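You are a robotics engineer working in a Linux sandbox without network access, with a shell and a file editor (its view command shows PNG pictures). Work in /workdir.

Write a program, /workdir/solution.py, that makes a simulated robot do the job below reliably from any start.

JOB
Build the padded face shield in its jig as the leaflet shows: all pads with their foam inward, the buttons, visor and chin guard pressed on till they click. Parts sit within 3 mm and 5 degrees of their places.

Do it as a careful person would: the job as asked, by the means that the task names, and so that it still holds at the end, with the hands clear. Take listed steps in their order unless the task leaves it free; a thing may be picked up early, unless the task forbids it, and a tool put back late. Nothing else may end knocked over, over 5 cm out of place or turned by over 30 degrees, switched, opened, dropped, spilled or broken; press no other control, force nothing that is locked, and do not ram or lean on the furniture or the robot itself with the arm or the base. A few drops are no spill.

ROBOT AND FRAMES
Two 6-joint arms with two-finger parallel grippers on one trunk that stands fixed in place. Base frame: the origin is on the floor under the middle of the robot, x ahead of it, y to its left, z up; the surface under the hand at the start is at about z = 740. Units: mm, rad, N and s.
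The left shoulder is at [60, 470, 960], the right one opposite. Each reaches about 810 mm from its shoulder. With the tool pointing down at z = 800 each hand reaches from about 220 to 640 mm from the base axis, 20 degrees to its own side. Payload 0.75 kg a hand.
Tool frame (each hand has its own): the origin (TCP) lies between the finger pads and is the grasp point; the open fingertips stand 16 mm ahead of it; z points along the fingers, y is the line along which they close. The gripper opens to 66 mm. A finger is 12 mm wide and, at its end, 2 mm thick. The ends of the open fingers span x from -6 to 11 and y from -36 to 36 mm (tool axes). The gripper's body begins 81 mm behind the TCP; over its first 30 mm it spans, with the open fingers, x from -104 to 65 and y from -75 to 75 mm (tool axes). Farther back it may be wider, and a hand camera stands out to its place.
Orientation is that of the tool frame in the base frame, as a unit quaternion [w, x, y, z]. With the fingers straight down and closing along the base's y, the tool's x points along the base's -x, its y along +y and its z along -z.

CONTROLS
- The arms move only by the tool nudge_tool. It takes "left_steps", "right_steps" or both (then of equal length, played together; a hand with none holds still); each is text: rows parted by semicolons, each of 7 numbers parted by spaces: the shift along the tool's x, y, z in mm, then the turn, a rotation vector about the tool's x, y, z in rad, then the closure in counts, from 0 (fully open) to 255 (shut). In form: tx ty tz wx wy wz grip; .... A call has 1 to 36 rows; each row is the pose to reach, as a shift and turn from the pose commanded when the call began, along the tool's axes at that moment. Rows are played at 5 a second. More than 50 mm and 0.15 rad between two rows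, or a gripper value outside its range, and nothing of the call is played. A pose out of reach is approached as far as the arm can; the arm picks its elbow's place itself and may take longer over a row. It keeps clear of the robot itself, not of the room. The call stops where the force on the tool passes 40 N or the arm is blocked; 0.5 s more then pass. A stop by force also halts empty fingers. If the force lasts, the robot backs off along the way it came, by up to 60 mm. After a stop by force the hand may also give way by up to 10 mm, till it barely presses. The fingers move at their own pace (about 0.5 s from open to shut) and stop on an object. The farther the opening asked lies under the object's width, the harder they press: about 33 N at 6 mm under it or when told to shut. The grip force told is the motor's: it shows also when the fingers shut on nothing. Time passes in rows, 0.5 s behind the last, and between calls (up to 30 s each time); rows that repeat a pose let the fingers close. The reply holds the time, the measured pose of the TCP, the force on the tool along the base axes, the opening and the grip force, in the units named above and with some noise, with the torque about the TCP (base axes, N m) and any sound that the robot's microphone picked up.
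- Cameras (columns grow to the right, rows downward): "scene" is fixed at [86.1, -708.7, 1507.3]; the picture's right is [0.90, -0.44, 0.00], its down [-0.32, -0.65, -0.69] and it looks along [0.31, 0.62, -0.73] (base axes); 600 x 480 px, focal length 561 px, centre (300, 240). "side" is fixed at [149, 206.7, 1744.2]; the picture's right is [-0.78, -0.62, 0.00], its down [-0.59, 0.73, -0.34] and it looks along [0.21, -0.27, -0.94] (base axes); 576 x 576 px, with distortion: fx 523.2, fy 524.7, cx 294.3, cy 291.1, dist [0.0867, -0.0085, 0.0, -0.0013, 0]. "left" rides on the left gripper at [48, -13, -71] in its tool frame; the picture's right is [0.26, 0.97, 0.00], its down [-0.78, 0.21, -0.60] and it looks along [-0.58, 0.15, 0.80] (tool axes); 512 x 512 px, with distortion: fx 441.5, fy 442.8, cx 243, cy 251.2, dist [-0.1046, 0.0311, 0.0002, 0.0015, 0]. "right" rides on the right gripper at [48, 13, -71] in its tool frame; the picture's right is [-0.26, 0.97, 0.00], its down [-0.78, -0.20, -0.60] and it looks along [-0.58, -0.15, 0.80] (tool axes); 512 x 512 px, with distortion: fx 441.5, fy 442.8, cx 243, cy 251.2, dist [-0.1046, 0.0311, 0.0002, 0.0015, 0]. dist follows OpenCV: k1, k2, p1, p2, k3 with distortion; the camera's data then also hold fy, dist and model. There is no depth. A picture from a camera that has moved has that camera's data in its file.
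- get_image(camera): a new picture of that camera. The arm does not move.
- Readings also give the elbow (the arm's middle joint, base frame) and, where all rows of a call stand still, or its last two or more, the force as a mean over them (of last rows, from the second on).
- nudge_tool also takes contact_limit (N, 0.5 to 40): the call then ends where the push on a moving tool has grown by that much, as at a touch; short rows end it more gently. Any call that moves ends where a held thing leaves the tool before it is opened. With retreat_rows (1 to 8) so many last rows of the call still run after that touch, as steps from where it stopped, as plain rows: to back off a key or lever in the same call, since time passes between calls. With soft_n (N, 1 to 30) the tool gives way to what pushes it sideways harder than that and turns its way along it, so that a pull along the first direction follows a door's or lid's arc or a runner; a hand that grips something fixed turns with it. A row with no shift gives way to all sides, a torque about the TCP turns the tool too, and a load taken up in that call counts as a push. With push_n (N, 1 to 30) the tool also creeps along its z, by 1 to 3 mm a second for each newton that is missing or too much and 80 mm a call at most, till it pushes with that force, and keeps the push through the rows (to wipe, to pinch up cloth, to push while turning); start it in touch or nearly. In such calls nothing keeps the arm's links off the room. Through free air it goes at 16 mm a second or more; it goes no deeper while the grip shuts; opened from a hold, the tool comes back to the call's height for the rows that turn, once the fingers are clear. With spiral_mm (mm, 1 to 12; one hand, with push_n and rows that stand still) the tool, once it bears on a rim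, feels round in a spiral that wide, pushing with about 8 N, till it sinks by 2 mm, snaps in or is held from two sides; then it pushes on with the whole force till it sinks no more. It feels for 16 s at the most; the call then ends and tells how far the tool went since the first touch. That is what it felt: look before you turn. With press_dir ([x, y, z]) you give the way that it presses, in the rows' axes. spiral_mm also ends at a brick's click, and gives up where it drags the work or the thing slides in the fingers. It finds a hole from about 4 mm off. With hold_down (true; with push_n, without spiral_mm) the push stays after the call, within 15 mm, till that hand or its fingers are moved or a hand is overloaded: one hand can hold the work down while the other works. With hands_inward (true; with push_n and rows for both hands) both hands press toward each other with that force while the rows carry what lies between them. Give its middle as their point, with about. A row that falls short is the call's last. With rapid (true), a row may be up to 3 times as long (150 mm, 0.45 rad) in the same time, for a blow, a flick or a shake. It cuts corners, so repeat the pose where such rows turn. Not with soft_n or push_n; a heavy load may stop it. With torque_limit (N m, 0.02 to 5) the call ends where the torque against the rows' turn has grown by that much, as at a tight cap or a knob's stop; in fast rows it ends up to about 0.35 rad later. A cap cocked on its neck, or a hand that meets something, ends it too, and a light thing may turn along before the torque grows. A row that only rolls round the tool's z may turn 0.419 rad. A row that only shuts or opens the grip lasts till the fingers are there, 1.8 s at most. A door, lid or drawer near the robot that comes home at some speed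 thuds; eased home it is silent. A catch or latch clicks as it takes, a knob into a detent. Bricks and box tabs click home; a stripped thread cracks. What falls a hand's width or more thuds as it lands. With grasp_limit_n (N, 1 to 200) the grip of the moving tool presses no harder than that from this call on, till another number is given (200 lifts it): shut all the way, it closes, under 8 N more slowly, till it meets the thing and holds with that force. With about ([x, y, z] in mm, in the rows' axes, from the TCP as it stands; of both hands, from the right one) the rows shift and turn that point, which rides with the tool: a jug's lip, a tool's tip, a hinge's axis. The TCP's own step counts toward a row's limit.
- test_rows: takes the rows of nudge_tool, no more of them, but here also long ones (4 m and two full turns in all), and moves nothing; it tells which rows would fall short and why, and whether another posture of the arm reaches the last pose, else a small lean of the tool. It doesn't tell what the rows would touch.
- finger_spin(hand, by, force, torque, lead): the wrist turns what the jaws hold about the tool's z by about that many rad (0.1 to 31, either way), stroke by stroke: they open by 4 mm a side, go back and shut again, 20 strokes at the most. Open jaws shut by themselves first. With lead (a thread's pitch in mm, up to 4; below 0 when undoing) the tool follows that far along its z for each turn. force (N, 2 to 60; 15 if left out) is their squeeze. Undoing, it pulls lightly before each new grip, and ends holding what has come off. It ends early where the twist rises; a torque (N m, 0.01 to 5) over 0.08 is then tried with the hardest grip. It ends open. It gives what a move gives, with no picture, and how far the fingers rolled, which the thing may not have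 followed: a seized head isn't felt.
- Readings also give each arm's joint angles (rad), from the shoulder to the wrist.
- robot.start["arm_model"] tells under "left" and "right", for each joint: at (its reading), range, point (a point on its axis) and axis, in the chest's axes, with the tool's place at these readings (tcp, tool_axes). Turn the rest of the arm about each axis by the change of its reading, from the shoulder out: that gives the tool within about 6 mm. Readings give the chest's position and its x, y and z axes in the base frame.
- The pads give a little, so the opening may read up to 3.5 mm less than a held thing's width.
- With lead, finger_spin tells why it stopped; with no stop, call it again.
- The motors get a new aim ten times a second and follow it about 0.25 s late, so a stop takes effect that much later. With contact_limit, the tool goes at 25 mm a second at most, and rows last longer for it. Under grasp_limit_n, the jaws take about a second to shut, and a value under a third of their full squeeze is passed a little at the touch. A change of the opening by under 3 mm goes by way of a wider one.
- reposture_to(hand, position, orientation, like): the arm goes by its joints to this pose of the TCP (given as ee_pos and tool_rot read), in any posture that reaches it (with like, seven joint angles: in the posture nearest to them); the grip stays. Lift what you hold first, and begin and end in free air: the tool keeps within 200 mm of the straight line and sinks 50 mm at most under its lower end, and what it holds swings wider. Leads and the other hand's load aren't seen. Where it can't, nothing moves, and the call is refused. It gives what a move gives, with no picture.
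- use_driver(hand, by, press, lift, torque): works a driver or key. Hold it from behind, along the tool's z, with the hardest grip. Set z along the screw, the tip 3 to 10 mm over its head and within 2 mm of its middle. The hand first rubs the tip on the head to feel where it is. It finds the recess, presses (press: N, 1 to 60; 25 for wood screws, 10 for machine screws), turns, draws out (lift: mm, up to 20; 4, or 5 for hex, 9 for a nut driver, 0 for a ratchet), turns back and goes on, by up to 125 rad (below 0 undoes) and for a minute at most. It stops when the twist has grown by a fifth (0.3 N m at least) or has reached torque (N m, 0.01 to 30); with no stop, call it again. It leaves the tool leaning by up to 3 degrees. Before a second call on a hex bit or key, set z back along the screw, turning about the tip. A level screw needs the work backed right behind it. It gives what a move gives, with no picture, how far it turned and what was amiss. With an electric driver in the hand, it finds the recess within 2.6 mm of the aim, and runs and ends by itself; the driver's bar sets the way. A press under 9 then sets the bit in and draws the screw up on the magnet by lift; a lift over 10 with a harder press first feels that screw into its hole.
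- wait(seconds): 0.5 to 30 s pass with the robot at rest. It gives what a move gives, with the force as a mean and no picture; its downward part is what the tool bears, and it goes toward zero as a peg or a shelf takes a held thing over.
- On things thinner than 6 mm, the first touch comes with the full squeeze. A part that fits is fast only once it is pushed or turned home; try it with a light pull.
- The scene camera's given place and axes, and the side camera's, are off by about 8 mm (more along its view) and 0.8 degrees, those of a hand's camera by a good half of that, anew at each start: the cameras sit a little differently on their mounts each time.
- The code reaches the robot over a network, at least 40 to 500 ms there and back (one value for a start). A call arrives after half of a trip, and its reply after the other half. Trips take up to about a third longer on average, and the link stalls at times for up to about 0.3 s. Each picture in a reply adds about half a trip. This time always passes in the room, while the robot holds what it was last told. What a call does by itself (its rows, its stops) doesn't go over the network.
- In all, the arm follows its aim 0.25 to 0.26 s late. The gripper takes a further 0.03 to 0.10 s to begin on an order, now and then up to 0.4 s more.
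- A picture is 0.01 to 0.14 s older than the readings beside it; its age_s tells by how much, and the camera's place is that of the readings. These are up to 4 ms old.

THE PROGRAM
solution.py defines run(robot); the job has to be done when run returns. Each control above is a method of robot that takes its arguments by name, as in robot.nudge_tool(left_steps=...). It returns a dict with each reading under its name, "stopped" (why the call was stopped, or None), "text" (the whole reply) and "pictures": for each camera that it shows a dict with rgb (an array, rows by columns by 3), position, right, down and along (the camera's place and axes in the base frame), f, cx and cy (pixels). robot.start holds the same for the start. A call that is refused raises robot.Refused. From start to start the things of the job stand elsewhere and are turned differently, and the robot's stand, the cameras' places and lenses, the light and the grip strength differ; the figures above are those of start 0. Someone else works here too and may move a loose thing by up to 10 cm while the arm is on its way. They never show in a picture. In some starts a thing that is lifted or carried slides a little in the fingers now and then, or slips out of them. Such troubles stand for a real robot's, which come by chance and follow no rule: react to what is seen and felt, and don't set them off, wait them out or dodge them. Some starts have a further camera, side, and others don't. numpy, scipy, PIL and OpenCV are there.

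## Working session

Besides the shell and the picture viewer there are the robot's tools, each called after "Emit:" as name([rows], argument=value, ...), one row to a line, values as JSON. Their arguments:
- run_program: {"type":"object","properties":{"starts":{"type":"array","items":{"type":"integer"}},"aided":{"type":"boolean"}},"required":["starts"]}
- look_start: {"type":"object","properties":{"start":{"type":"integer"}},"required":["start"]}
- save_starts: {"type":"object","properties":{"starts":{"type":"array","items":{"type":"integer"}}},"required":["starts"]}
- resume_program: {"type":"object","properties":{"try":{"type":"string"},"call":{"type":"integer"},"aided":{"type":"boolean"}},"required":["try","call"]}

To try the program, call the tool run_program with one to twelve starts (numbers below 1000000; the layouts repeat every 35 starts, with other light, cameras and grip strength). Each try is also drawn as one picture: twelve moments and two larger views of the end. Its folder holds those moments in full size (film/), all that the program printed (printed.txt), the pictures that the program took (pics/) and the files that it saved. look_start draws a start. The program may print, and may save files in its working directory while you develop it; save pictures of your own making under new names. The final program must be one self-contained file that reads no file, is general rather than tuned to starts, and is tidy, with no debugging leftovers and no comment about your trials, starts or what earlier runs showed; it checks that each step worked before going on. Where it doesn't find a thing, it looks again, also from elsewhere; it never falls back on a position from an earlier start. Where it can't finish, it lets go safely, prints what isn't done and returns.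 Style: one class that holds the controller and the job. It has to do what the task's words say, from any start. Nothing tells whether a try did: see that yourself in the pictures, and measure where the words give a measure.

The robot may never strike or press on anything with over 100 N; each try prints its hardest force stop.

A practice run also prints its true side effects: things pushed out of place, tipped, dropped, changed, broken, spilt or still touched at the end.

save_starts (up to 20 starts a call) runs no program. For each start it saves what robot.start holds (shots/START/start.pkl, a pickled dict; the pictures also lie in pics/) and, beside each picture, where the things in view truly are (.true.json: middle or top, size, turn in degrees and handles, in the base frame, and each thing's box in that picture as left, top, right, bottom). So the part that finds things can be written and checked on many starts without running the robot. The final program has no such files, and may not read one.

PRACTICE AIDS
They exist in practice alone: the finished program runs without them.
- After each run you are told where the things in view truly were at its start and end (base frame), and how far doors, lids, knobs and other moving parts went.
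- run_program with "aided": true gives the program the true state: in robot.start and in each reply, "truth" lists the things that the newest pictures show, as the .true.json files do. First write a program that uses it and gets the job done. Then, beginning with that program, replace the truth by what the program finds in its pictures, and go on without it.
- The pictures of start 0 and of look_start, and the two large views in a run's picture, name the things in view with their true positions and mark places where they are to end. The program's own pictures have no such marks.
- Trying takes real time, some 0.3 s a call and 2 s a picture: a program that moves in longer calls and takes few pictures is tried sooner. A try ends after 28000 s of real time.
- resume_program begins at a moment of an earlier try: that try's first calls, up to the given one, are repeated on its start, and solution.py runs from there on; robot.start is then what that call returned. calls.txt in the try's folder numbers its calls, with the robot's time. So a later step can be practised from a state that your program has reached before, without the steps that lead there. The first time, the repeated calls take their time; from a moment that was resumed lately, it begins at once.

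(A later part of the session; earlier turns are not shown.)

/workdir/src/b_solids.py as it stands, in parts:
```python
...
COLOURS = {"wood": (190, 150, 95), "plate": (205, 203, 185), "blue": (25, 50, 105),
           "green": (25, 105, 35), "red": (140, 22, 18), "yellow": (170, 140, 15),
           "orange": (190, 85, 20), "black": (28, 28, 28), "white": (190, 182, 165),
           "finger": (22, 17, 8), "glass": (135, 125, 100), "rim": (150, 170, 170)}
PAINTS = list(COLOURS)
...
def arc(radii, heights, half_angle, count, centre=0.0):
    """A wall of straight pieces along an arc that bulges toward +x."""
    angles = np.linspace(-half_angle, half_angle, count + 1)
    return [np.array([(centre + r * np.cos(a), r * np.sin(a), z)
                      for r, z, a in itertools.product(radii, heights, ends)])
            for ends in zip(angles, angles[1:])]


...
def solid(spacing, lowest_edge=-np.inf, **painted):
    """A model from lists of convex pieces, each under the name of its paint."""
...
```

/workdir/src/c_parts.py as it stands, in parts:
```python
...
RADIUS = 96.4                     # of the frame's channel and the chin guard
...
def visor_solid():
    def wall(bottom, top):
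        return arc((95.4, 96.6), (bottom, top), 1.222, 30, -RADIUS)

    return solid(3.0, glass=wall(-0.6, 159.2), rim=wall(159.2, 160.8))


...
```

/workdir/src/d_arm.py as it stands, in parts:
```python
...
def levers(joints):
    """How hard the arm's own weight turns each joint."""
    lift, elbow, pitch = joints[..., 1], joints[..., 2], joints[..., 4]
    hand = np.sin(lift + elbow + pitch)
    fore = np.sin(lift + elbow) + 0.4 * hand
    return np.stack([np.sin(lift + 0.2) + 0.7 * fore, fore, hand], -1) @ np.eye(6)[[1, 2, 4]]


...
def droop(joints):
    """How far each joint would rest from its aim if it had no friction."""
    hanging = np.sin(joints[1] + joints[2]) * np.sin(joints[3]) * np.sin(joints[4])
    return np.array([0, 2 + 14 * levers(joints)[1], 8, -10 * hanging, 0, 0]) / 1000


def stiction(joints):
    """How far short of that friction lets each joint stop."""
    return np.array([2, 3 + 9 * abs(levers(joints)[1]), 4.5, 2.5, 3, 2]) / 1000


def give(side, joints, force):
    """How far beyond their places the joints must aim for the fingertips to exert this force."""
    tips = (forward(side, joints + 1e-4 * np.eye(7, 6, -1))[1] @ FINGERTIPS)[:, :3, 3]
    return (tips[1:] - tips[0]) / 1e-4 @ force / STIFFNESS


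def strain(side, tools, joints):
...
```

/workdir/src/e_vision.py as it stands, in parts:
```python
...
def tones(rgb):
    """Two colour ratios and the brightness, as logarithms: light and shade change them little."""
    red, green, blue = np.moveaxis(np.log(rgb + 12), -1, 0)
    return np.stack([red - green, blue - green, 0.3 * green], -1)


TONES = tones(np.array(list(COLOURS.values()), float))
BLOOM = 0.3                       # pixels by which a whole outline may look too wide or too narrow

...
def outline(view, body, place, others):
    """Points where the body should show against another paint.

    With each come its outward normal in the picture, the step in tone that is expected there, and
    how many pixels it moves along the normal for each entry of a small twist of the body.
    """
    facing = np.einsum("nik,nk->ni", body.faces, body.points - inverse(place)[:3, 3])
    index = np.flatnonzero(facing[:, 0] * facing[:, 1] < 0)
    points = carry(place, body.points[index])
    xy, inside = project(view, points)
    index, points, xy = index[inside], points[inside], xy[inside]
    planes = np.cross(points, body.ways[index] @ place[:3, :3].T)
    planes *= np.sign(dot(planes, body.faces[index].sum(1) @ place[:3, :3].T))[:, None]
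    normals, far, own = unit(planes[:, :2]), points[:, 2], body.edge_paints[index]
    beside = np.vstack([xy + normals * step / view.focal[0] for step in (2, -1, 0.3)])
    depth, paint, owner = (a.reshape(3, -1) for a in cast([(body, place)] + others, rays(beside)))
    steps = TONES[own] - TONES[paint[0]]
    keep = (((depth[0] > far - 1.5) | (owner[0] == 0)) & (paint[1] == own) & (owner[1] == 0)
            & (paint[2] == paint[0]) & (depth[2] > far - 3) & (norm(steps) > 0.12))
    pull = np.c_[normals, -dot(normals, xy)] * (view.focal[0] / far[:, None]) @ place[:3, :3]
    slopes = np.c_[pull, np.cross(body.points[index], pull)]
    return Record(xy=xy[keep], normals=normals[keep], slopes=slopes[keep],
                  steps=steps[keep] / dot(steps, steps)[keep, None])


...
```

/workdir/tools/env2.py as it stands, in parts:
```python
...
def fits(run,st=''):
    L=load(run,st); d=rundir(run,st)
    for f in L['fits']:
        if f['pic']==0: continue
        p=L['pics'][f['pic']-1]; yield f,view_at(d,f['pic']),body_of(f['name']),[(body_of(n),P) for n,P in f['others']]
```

View /workdir/start0/pics/000_scene.png

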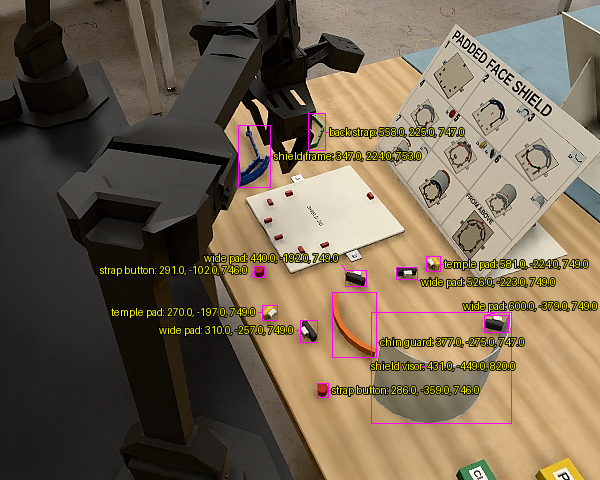

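View /workdir/start0/pics/000_side.png

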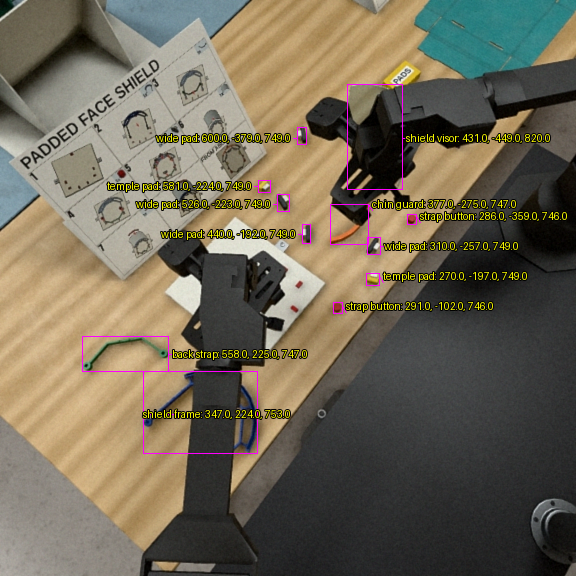

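```bash
cd /workdir; grep -n "=====\|stopover" runs/016_start2/printed.txt; sed -n '/===== visor/,$p' runs/016_start2/printed.txt | cut -c1-170 | head -150
```

```text
9:===== frame left cost 1.8068939422525139 call 16
55:===== strap left cost 1.1684462614130147 call 57
106:===== button left cost 1.1665793332805348 call 105
167:===== button right cost 1.1622510074691283 call 146
234:===== wide pad left cost inf call 192
235:stopover 5.0785341005626705 (262.6 -95.6 740.0 | 0.0 -0.0 yaw 150.0)
307:===== wide pad right cost 7.547655796554201 call 263
358:===== wide pad right cost 2.5091235635195113 call 302
418:===== wide pad right cost 1.7821097492975637 call 351
473:===== temple pad left cost inf call 395
474:stopover 2.3816067700792827 (282.4 -29.6 740.0 | 0.0 -0.0 yaw -30.0)
577:===== temple pad right cost 1.4384851338193179 call 453
654:===== visor right cost 4.73632175934832 call 498
700:===== chin guard right cost 6.139744874795368 call 549
===== visor right cost 4.73632175934832 call 498
 pic o117_r #502 (670.8 -325.4 936.9 | -0.5 34.6 yaw -134.8) gap 22.3
     visor ok  share 0.64 n 60 surprise 1.4 [-0.54 -0.48 -1.24] [-0.13  0.18  0.32]
   settle 3 calls, left 0.87 [-0.34 -0.21  1.93]
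   settle 1 calls, left 0.81 [ 0.07 -0.35 -2.58]
   settle 2 calls, left 1.37 [ 1.27 -0.12  1.39]
 pic o118_r #509 (671.1 -323.6 897.0 | -0.7 35.7 yaw -134.4) gap 22.3
     visor BAD share 0.48 n 46 surprise 7.3 [-0.25  2.81  0.15] [0.34 0.34 0.62]
off [-1.29 -0.82 -0.71] [ 0.7  -0.72 -0.15] gap 0.3
 pic o119_r #512 (671.1 -322.4 933.3 | -0.5 35.9 yaw -134.1) gap 0.3
     visor ok  share 0.52 n 33 surprise 3.0 [-3.36  2.02  0.36] [ 0.82  1.65 -0.67]
 pic o120_r #514 (522.5 -46.1 948.5 | -1.6 36.8 yaw -139.6) gap 0.3
     visor BAD share 0.33 n 21 surprise 0.1 [-0.09 -0.17 -0.05] [-0.02  0.11 -0.12]
   settle 2 calls, left 1.39 [-0.65 -1.03 -2.26]
   settle 2 calls, left 1.07 [0.68 0.81 0.54]
 pic o121_r #519 (524.5 -45.4 930.1 | -1.9 36.7 yaw -139.5) gap 0.3
     visor BAD share 0.36 n 23 surprise 0.0 [ 0.12 -0.01  0.06] [ 0.02 -0.   -0.08]
   settle 8 calls, left 1.48 [ 1.12  0.03 -3.63]
 pic o122_r #528 (525.7 -45.6 921.7 | -1.9 36.4 yaw -139.3) gap 0.3
     visor BAD share 0.42 n 27 surprise 0.0 [-0.17 -0.23 -0.13] [-0.07  0.09 -0.04]
      entry (1.2 0.2 13.2 | -0.4 0.2 yaw 0.2) F [1.  1.4 3.1] gap 0.3
      h 14.5 (0.3 1.1 13.3 | -0.3 0.3 yaw 0.2) F [-1.5 -1.   0.3] gap 0.3
      h 12.1 (-0.6 0.8 12.3 | -0.3 0.4 yaw 0.3) F [2.2 2.9 1.9] gap 0.3
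      h 9.7 (0.4 -0.1 11.1 | -0.2 0.6 yaw -0.4) F [-4.5 -4.5  1. ] gap 0.3
      h 7.2 (-1.8 -1.4 5.9 | -0.5 0.5 yaw 0.2) F [1.2 1.5 3.6] gap 0.3
      h 4.8 (1.3 0.2 6.7 | -0.1 0.1 yaw -0.1) F [-2.3 -1.7  4.1] gap 0.3
      h 2.4 (3.9 2.0 8.0 | 0.2 -0.5 yaw 0.1) F [1.2 1.9 8.2] gap 0.3
      h 0.0 (3.8 4.7 8.1 | 0.9 -0.5 yaw -0.1) F [ 4.6  4.2 11.5] gap 0.3
 pic o123_r #536 (526.1 -44.3 914.5 | -1.4 37.7 yaw -140.0) gap 0.3
     visor BAD share 0.28 n 23 surprise 7.6 [-5.79 -5.39 -4.07] [-2.08  2.39 -0.03]
      F 4 (3.5 4.6 8.2 | 0.9 -0.5 yaw -0.1) F [ 8.1  7.6 13.1] gap 0.3
      F 8 (3.0 3.0 7.3 | 0.8 -0.3 yaw -0.3) F [ 1.8  0.3 14.5] gap 0.3
      F 12 (-0.3 1.4 6.3 | 0.4 0.2 yaw -0.1) F [-2.3 -2.1 18.8] gap 0.3
      F 16 (-1.2 0.3 5.8 | 0.2 0.4 yaw -0.1) F [-2.2 -3.2 23.1] gap 0.3
      F 20 (-2.6 -0.6 4.9 | 0.1 0.7 yaw -0.1) F [ 1.7  1.1 27.5] gap 0.3
      F 24 (-6.5 -2.5 2.4 | -0.4 1.3 yaw -0.1) F [-1.3  0.  30.5] gap 0.6
      F 28 (-8.9 -4.3 0.1 | -0.8 1.6 yaw -0.1) F [ 6.5  6.5 35.3] gap 0.3
 pic o124_r #544 (519.1 -48.7 909.9 | -1.4 35.1 yaw -140.0) gap 0.3
     visor BAD share 0.48 n 30 surprise 0.3 [ 0.15 -0.4  -0.16] [-0.15  0.   -0.06]
      relieved (-11.5 -3.9 -0.2 | -1.2 1.4 yaw 0.4) F [1.3 1.8 1.8] gap 0.3
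 pic o125_r #547 (517.2 -47.3 910.8 | -1.2 35.0 yaw -139.9) gap 8.7
     visor BAD share 0.40 n 24 surprise 49.1 [-2.57 -2.28 -6.95] [ 0.51 -4.69  1.22]
      open (-11.5 -3.9 -0.2 | -1.2 1.4 yaw 0.4) F [-1.3 -1.2 -1.5] gap 8.7
 pic o126_r #549 (516.9 -48.5 930.3 | -1.4 33.8 yaw -139.9) gap 8.7
     visor ok  share 0.56 n 54 surprise 3.8 [1.35 0.03 1.88] [-1.13 -0.62  0.16]
      end (-11.0 -4.0 0.8 | -2.4 1.0 yaw 0.7) F [ 1.5  2.1 -6.3] gap 8.7
===== chin guard right cost 6.139744874795368 call 549
 pic o127_r #552 (616.7 -88.2 798.3 | -0.1 42.3 yaw -137.9) gap 22.6
     chin guard ok  share 0.86 n 153 surprise 0.8 [-0.34  0.24 -0.1 ] [-0.16  0.19  0.18]
   settle 3 calls, left 0.73 [ 0.3   0.13 -2.42]
   settle 2 calls, left 0.95 [0.64 0.65 0.28]
   settle 1 calls, left 0.92 [0.06 0.31 3.25]
 pic o128_r #559 (615.8 -85.8 763.0 | 0.0 41.1 yaw -137.8) gap 22.6
     chin guard ok  share 0.89 n 105 surprise 7.7 [-1.12  0.34 -0.94] [-0.1   0.13  0.06]
off [-3.1  -0.85 -2.81] [0.08 0.71 0.02] gap 6.7
 pic o129_r #562 (618.5 -85.5 804.3 | -0.1 41.8 yaw -138.0) gap 6.7
     chin guard ok  share 0.61 n 75 surprise 2.8 [0.1  1.08 0.09] [-0.23 -0.07  0.54]
 pic o130_r #564 (542.8 -6.6 958.5 | 0.0 38.9 yaw -110.7) gap 6.7
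     chin guard BAD share 0.49 n 60 surprise 0.6 [ 0.1   0.06 -0.12] [-0.    0.18 -0.05]
     visor BAD share 0.14 n 20 surprise 7.2 [0.24 1.76 2.47] [ 0.35 -0.25  0.17]
   settle 2 calls, left 0.87 [-0.41  0.52  1.53]
   settle 2 calls, left 0.73 [-0.05 -0.06  0.5 ]
 pic o131_r #569 (544.8 -7.0 945.8 | 0.3 37.5 yaw -111.1) gap 6.7
     chin guard ok  share 0.53 n 64 surprise 2.4 [ 0.21  0.39 -0.16] [-0.58  0.2  -0.03]
     visor BAD share 0.12 n 15 surprise 5.1 [1.86 0.36 1.72] [ 0.06 -0.23  0.01]
   settle 8 calls, left 0.67 [-0.5   0.07  0.23]
 pic o132_r #578 (543.1 -8.1 940.2 | -1.2 40.1 yaw -109.9) gap 6.7
     chin guard BAD share 0.23 n 27 surprise 0.3 [-0.01  0.03 -0.01] [0.05 0.05 0.02]
     visor BAD share 0.07 n 9 surprise 2.5 [-0.3   0.15  0.71] [-0.26 -0.17  0.11]
      entry (-0.6 -0.4 11.1 | -0.1 -1.2 yaw -0.1) F [11.3  9.4 -1.4] gap 6.7
      h 8.0 (-0.2 -0.8 11.3 | -0.0 -1.1 yaw -0.4) F [19.2 14.4  1.1] gap 6.7
      h 6.0 (-0.2 -0.6 11.3 | 0.3 -1.9 yaw -0.1) F [18.8 13.8  3.3] gap 6.7
      h 4.0 (0.7 0.0 9.4 | 0.6 -2.3 yaw -0.2) F [13.8 10.9  3.7] gap 6.7
      h 2.0 (1.1 -1.0 4.3 | 0.8 -1.9 yaw -0.7) F [8.5 5.8 2.4] gap 6.7
      h 0.0 (1.5 -2.2 2.2 | -0.0 -2.4 yaw -0.7) F [13.4  9.8  2.4] gap 6.7
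 pic o133_r #584 (544.2 -10.3 931.1 | -2.3 40.6 yaw -109.4) gap 6.7
     chin guard BAD share 0.14 n 17 surprise 1.8 [ 0.09  0.36 -0.02] [ 0.09 -0.01 -0.01]
     visor BAD share 0.19 n 20 surprise 88.8 [0.57 4.38 8.26] [ 1.82  0.34 -0.28]
      F 4 (0.3 -2.2 -0.7 | -0.3 -2.4 yaw -0.6) F [2.2 3.5 2.4] gap 6.7
      F 8 (-4.1 -2.5 -5.6 | -1.1 -2.0 yaw -0.2) F [4.8 4.9 6.2] gap 6.7
      F 12 (-7.5 -4.5 -13.0 | -1.9 -1.2 yaw 0.2) F [3.3 4.6 5.8] gap 6.7
      F 16 (-10.2 -10.4 -29.9 | -4.1 -0.5 yaw 1.2) F [-3.1 -1.6  2. ] gap 6.7
      F 20 (-10.9 -13.8 -37.4 | -5.1 -0.3 yaw 1.1) F [0.9 1.4 4. ] gap 6.7
      F 24 (-13.6 -14.9 -46.6 | -5.8 0.6 yaw 1.4) F [-3.8 -2.   2.5] gap 6.7
      F 28 (-13.2 -17.8 -51.9 | -6.4 0.8 yaw 1.4) F [0.5 0.7 2.3] gap 6.7
 pic o134_r #592 (532.0 -25.3 882.6 | -1.6 33.5 yaw -108.2) gap 6.7
     chin guard BAD share 0.36 n 21 surprise 0.8 [-0.03 -0.13  0.03] [-0.04  0.17 -0.06]
     visor BAD share 0.17 n 10 surprise 22.7 [ 1.29 -2.5   3.62] [-0.32 -0.07  0.23]
     frame BAD share 0.58 n 11 surprise 2.7 [-1.66 -0.09  0.35] [0.02 0.23 0.19]
     jig ok  share 0.67 n 31 surprise 1.3 [-0.89  0.28  0.18] [ 0.08  0.22 -0.07]
      relieved (-13.7 -18.6 -53.9 | -6.8 0.9 yaw 1.6) F [-5.4 -3.1 -1.3] gap 6.7
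 pic o135_r #595 (531.6 -26.1 880.9 | -1.7 33.1 yaw -108.0) gap 16.8
     chin guard BAD share 0.12 n 7 surprise 8.1 [ 1.39 -0.62  1.79] [-1.66  0.8   1.79]
     visor BAD share 0.05 n 6 surprise 15.2 [ 2.63 -1.    0.48] [ 0.07  0.05 -0.09]
     frame BAD share 0.07 n 2 surprise 0.1 [-0.01  0.04  0.11] [-0.    0.02 -0.02]
     jig ok  share 0.66 n 33 surprise 17.7 [-0.42 -0.37 -0.68] [-0.12  0.09  0.01]
      open (-13.7 -18.6 -53.9 | -6.8 0.9 yaw 1.6) F [-4.2 -3.2 -1.4] gap 16.8
 pic o136_r #597 (531.0 -26.5 916.4 | -1.6 33.1 yaw -108.1) gap 16.8
     chin guard BAD share 0.00 n 0 surprise 0.0 [-0.  0.  0.] [-0.  0.  0.]
     visor BAD share 0.03 n 7 surprise 23.2 [ 3.61 -1.56 -1.96] [ 0.22 -0.14 -0.74]
      end (-13.7 -18.6 -53.9 | -6.8 0.9 yaw 1.6) F [ 2.7  3.1 -6.6] gap 16.8
```

View /workdir/runs/016_start2/film.png

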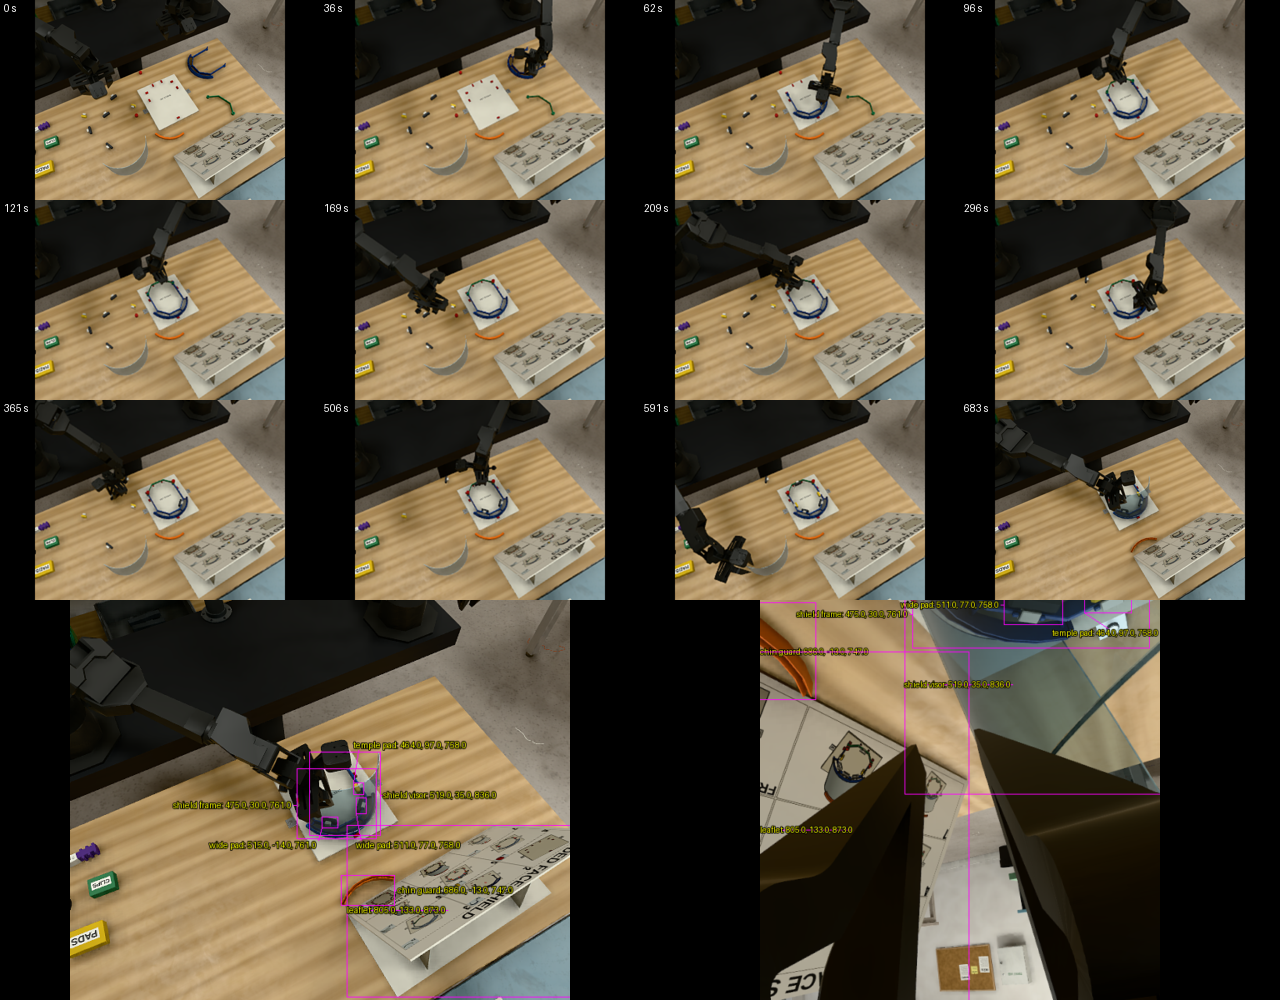

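```bash
cd /workdir; cp -r src old/src_1900; python3 - <<'E'
import re
def sub(f,a,b,n=1):
    s=open(f).read(); assert s.count(a)>=1,(f,a); open(f,'w').write(s.replace(a,b) if n==0 else s.replace(a,b,n))
# paints
sub('src/b_solids.py','''"finger": (22, 17, 8), "glass": (135, 125, 100), "rim": (150, 170, 170)}''','''"finger": (22, 17, 8), "glass": (135, 125, 100)}''')
sub('src/c_parts.py','''    def wall(bottom, top):
        return arc((95.4, 96.6), (bottom, top), 1.222, 30, -RADIUS)

    return solid(3.0, glass=wall(-0.6, 159.2), rim=wall(159.2, 160.8))
''','''    return solid(3.0, glass=arc((95.4, 96.6), (-0.3, 160.3), 1.222, 30, -RADIUS))
''')
# friction
sub('src/d_arm.py','''    """How far short of that friction lets each joint stop."""
    return np.array([2, 3 + 9 * abs(levers(joints)[1]), 4.5, 2.5, 3, 2]) / 1000
''','''    """How far short of that friction lets each joint stop."""
    return np.array([2.8, 3.3 + 9.8 * abs(levers(joints)[1]), 7, 2, 3.4, 2]) / 1000


def aim_for(joints, change):
    """The aim that turns the joints by this much, against their friction and the arm's weight."""
    band = stiction(joints + change)
    share = np.interp(abs(change) / band, (0, 0.016, 0.075, 0.2, 0.6, 2), (0, 0.48, 0.68, 0.8, 0.92, 1))
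    return joints + change + np.sign(change) * share * band - droop(joints + change)
''')
sub('src/e_vision.py','''TONES = tones(np.array(list(COLOURS.values()), float))
''','''def tone_steps():
    """The step in tone where one paint shows against another; none where such edges mislead."""
    steps = TONES[:, None] - TONES
    wood, plate, black, white, finger, glass = map(
        PAINTS.index, ("wood", "plate", "black", "white", "finger", "glass"))
    steps[:, finger] = steps[white, [black, wood]] = steps[glass] = 0
    steps[glass, [wood, plate]] = (-0.11, 0.08, -0.08)
    return steps


TONES = tones(np.array(list(COLOURS.values()), float))
TONE_STEPS = tone_steps()
''')
sub('src/e_vision.py','''    steps = TONES[own] - TONES[paint[0]]
    keep = (((depth[0] > far - 1.5) | (owner[0] == 0)) & (paint[1] == own) & (owner[1] == 0)
''','''    steps = TONE_STEPS[own, paint[0]]
    grazing = (abs(depth[1] - far) * view.focal[0] / far > 3.5) & (own != PAINTS.index("glass"))
    keep = (((depth[0] > far - 1.5) | (owner[0] == 0)) & (paint[1] == own) & (owner[1] == 0) & ~grazing
''')
E
cat > /tmp/t1.py <<'E'
exec(open('/workdir/tools/env2.py').read())
import collections
R=collections.defaultdict(list)
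t=time.time()
for f,view,body,others in fits(16):
    g=fit0(view,body,f['expected'],f['spread'],others)
    if g: R[str(f['name'])].append((g.share,g.count,g.surprise,bool(f['good'])))
for k,v in R.items():
    v=np.array(v); print(k,len(v),'share pct',np.percentile(v[:,0],[5,25,50]),'n',np.percentile(v[:,1],[5,50]),'surp',np.percentile(v[:,2],[50,90]),'good before',v[:,3].mean(),'now',(v[:,0]>.5).mean())
print(time.time()-t)
E
python3 /tmp/t1.py
```

```text
jig 71 share pct [0.29 0.69 0.91] n [ 9.5 46. ] surp [ 5.46 46.18] good before 0.7605633802816901 now 0.8732394366197183
strap 51 share pct [0.7  0.88 0.95] n [16.5 50. ] surp [ 4.38 16.59] good before 0.9411764705882353 now 0.9607843137254902
temple pad 32 share pct [0.6  0.77 0.88] n [27.65 42.  ] surp [1.09 5.59] good before 0.96875 now 1.0
button 37 share pct [0.76 0.97 1.  ] n [10. 22.] surp [1.43 7.21] good before 0.972972972972973 now 0.972972972972973
chin guard 18 share pct [0.05 0.47 0.89] n [ 0.85 51.  ] surp [1.46 8.5 ] good before 0.6666666666666666 now 0.7222222222222222
frame 56 share pct [0.59 0.79 0.86] n [21.  61.5] surp [ 6.45 20.77] good before 0.9107142857142857 now 0.9642857142857143
visor 20 share pct [0.05 0.18 0.55] n [ 4.9 18. ] surp [ 3.74 20.97] good before 0.3 now 0.55
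wide pad 66 share pct [0.1  0.59 0.77] n [ 3. 31.] surp [ 0.68 13.73] good before 0.6515151515151515 now 0.7878787878787878
30.117510557174683
```

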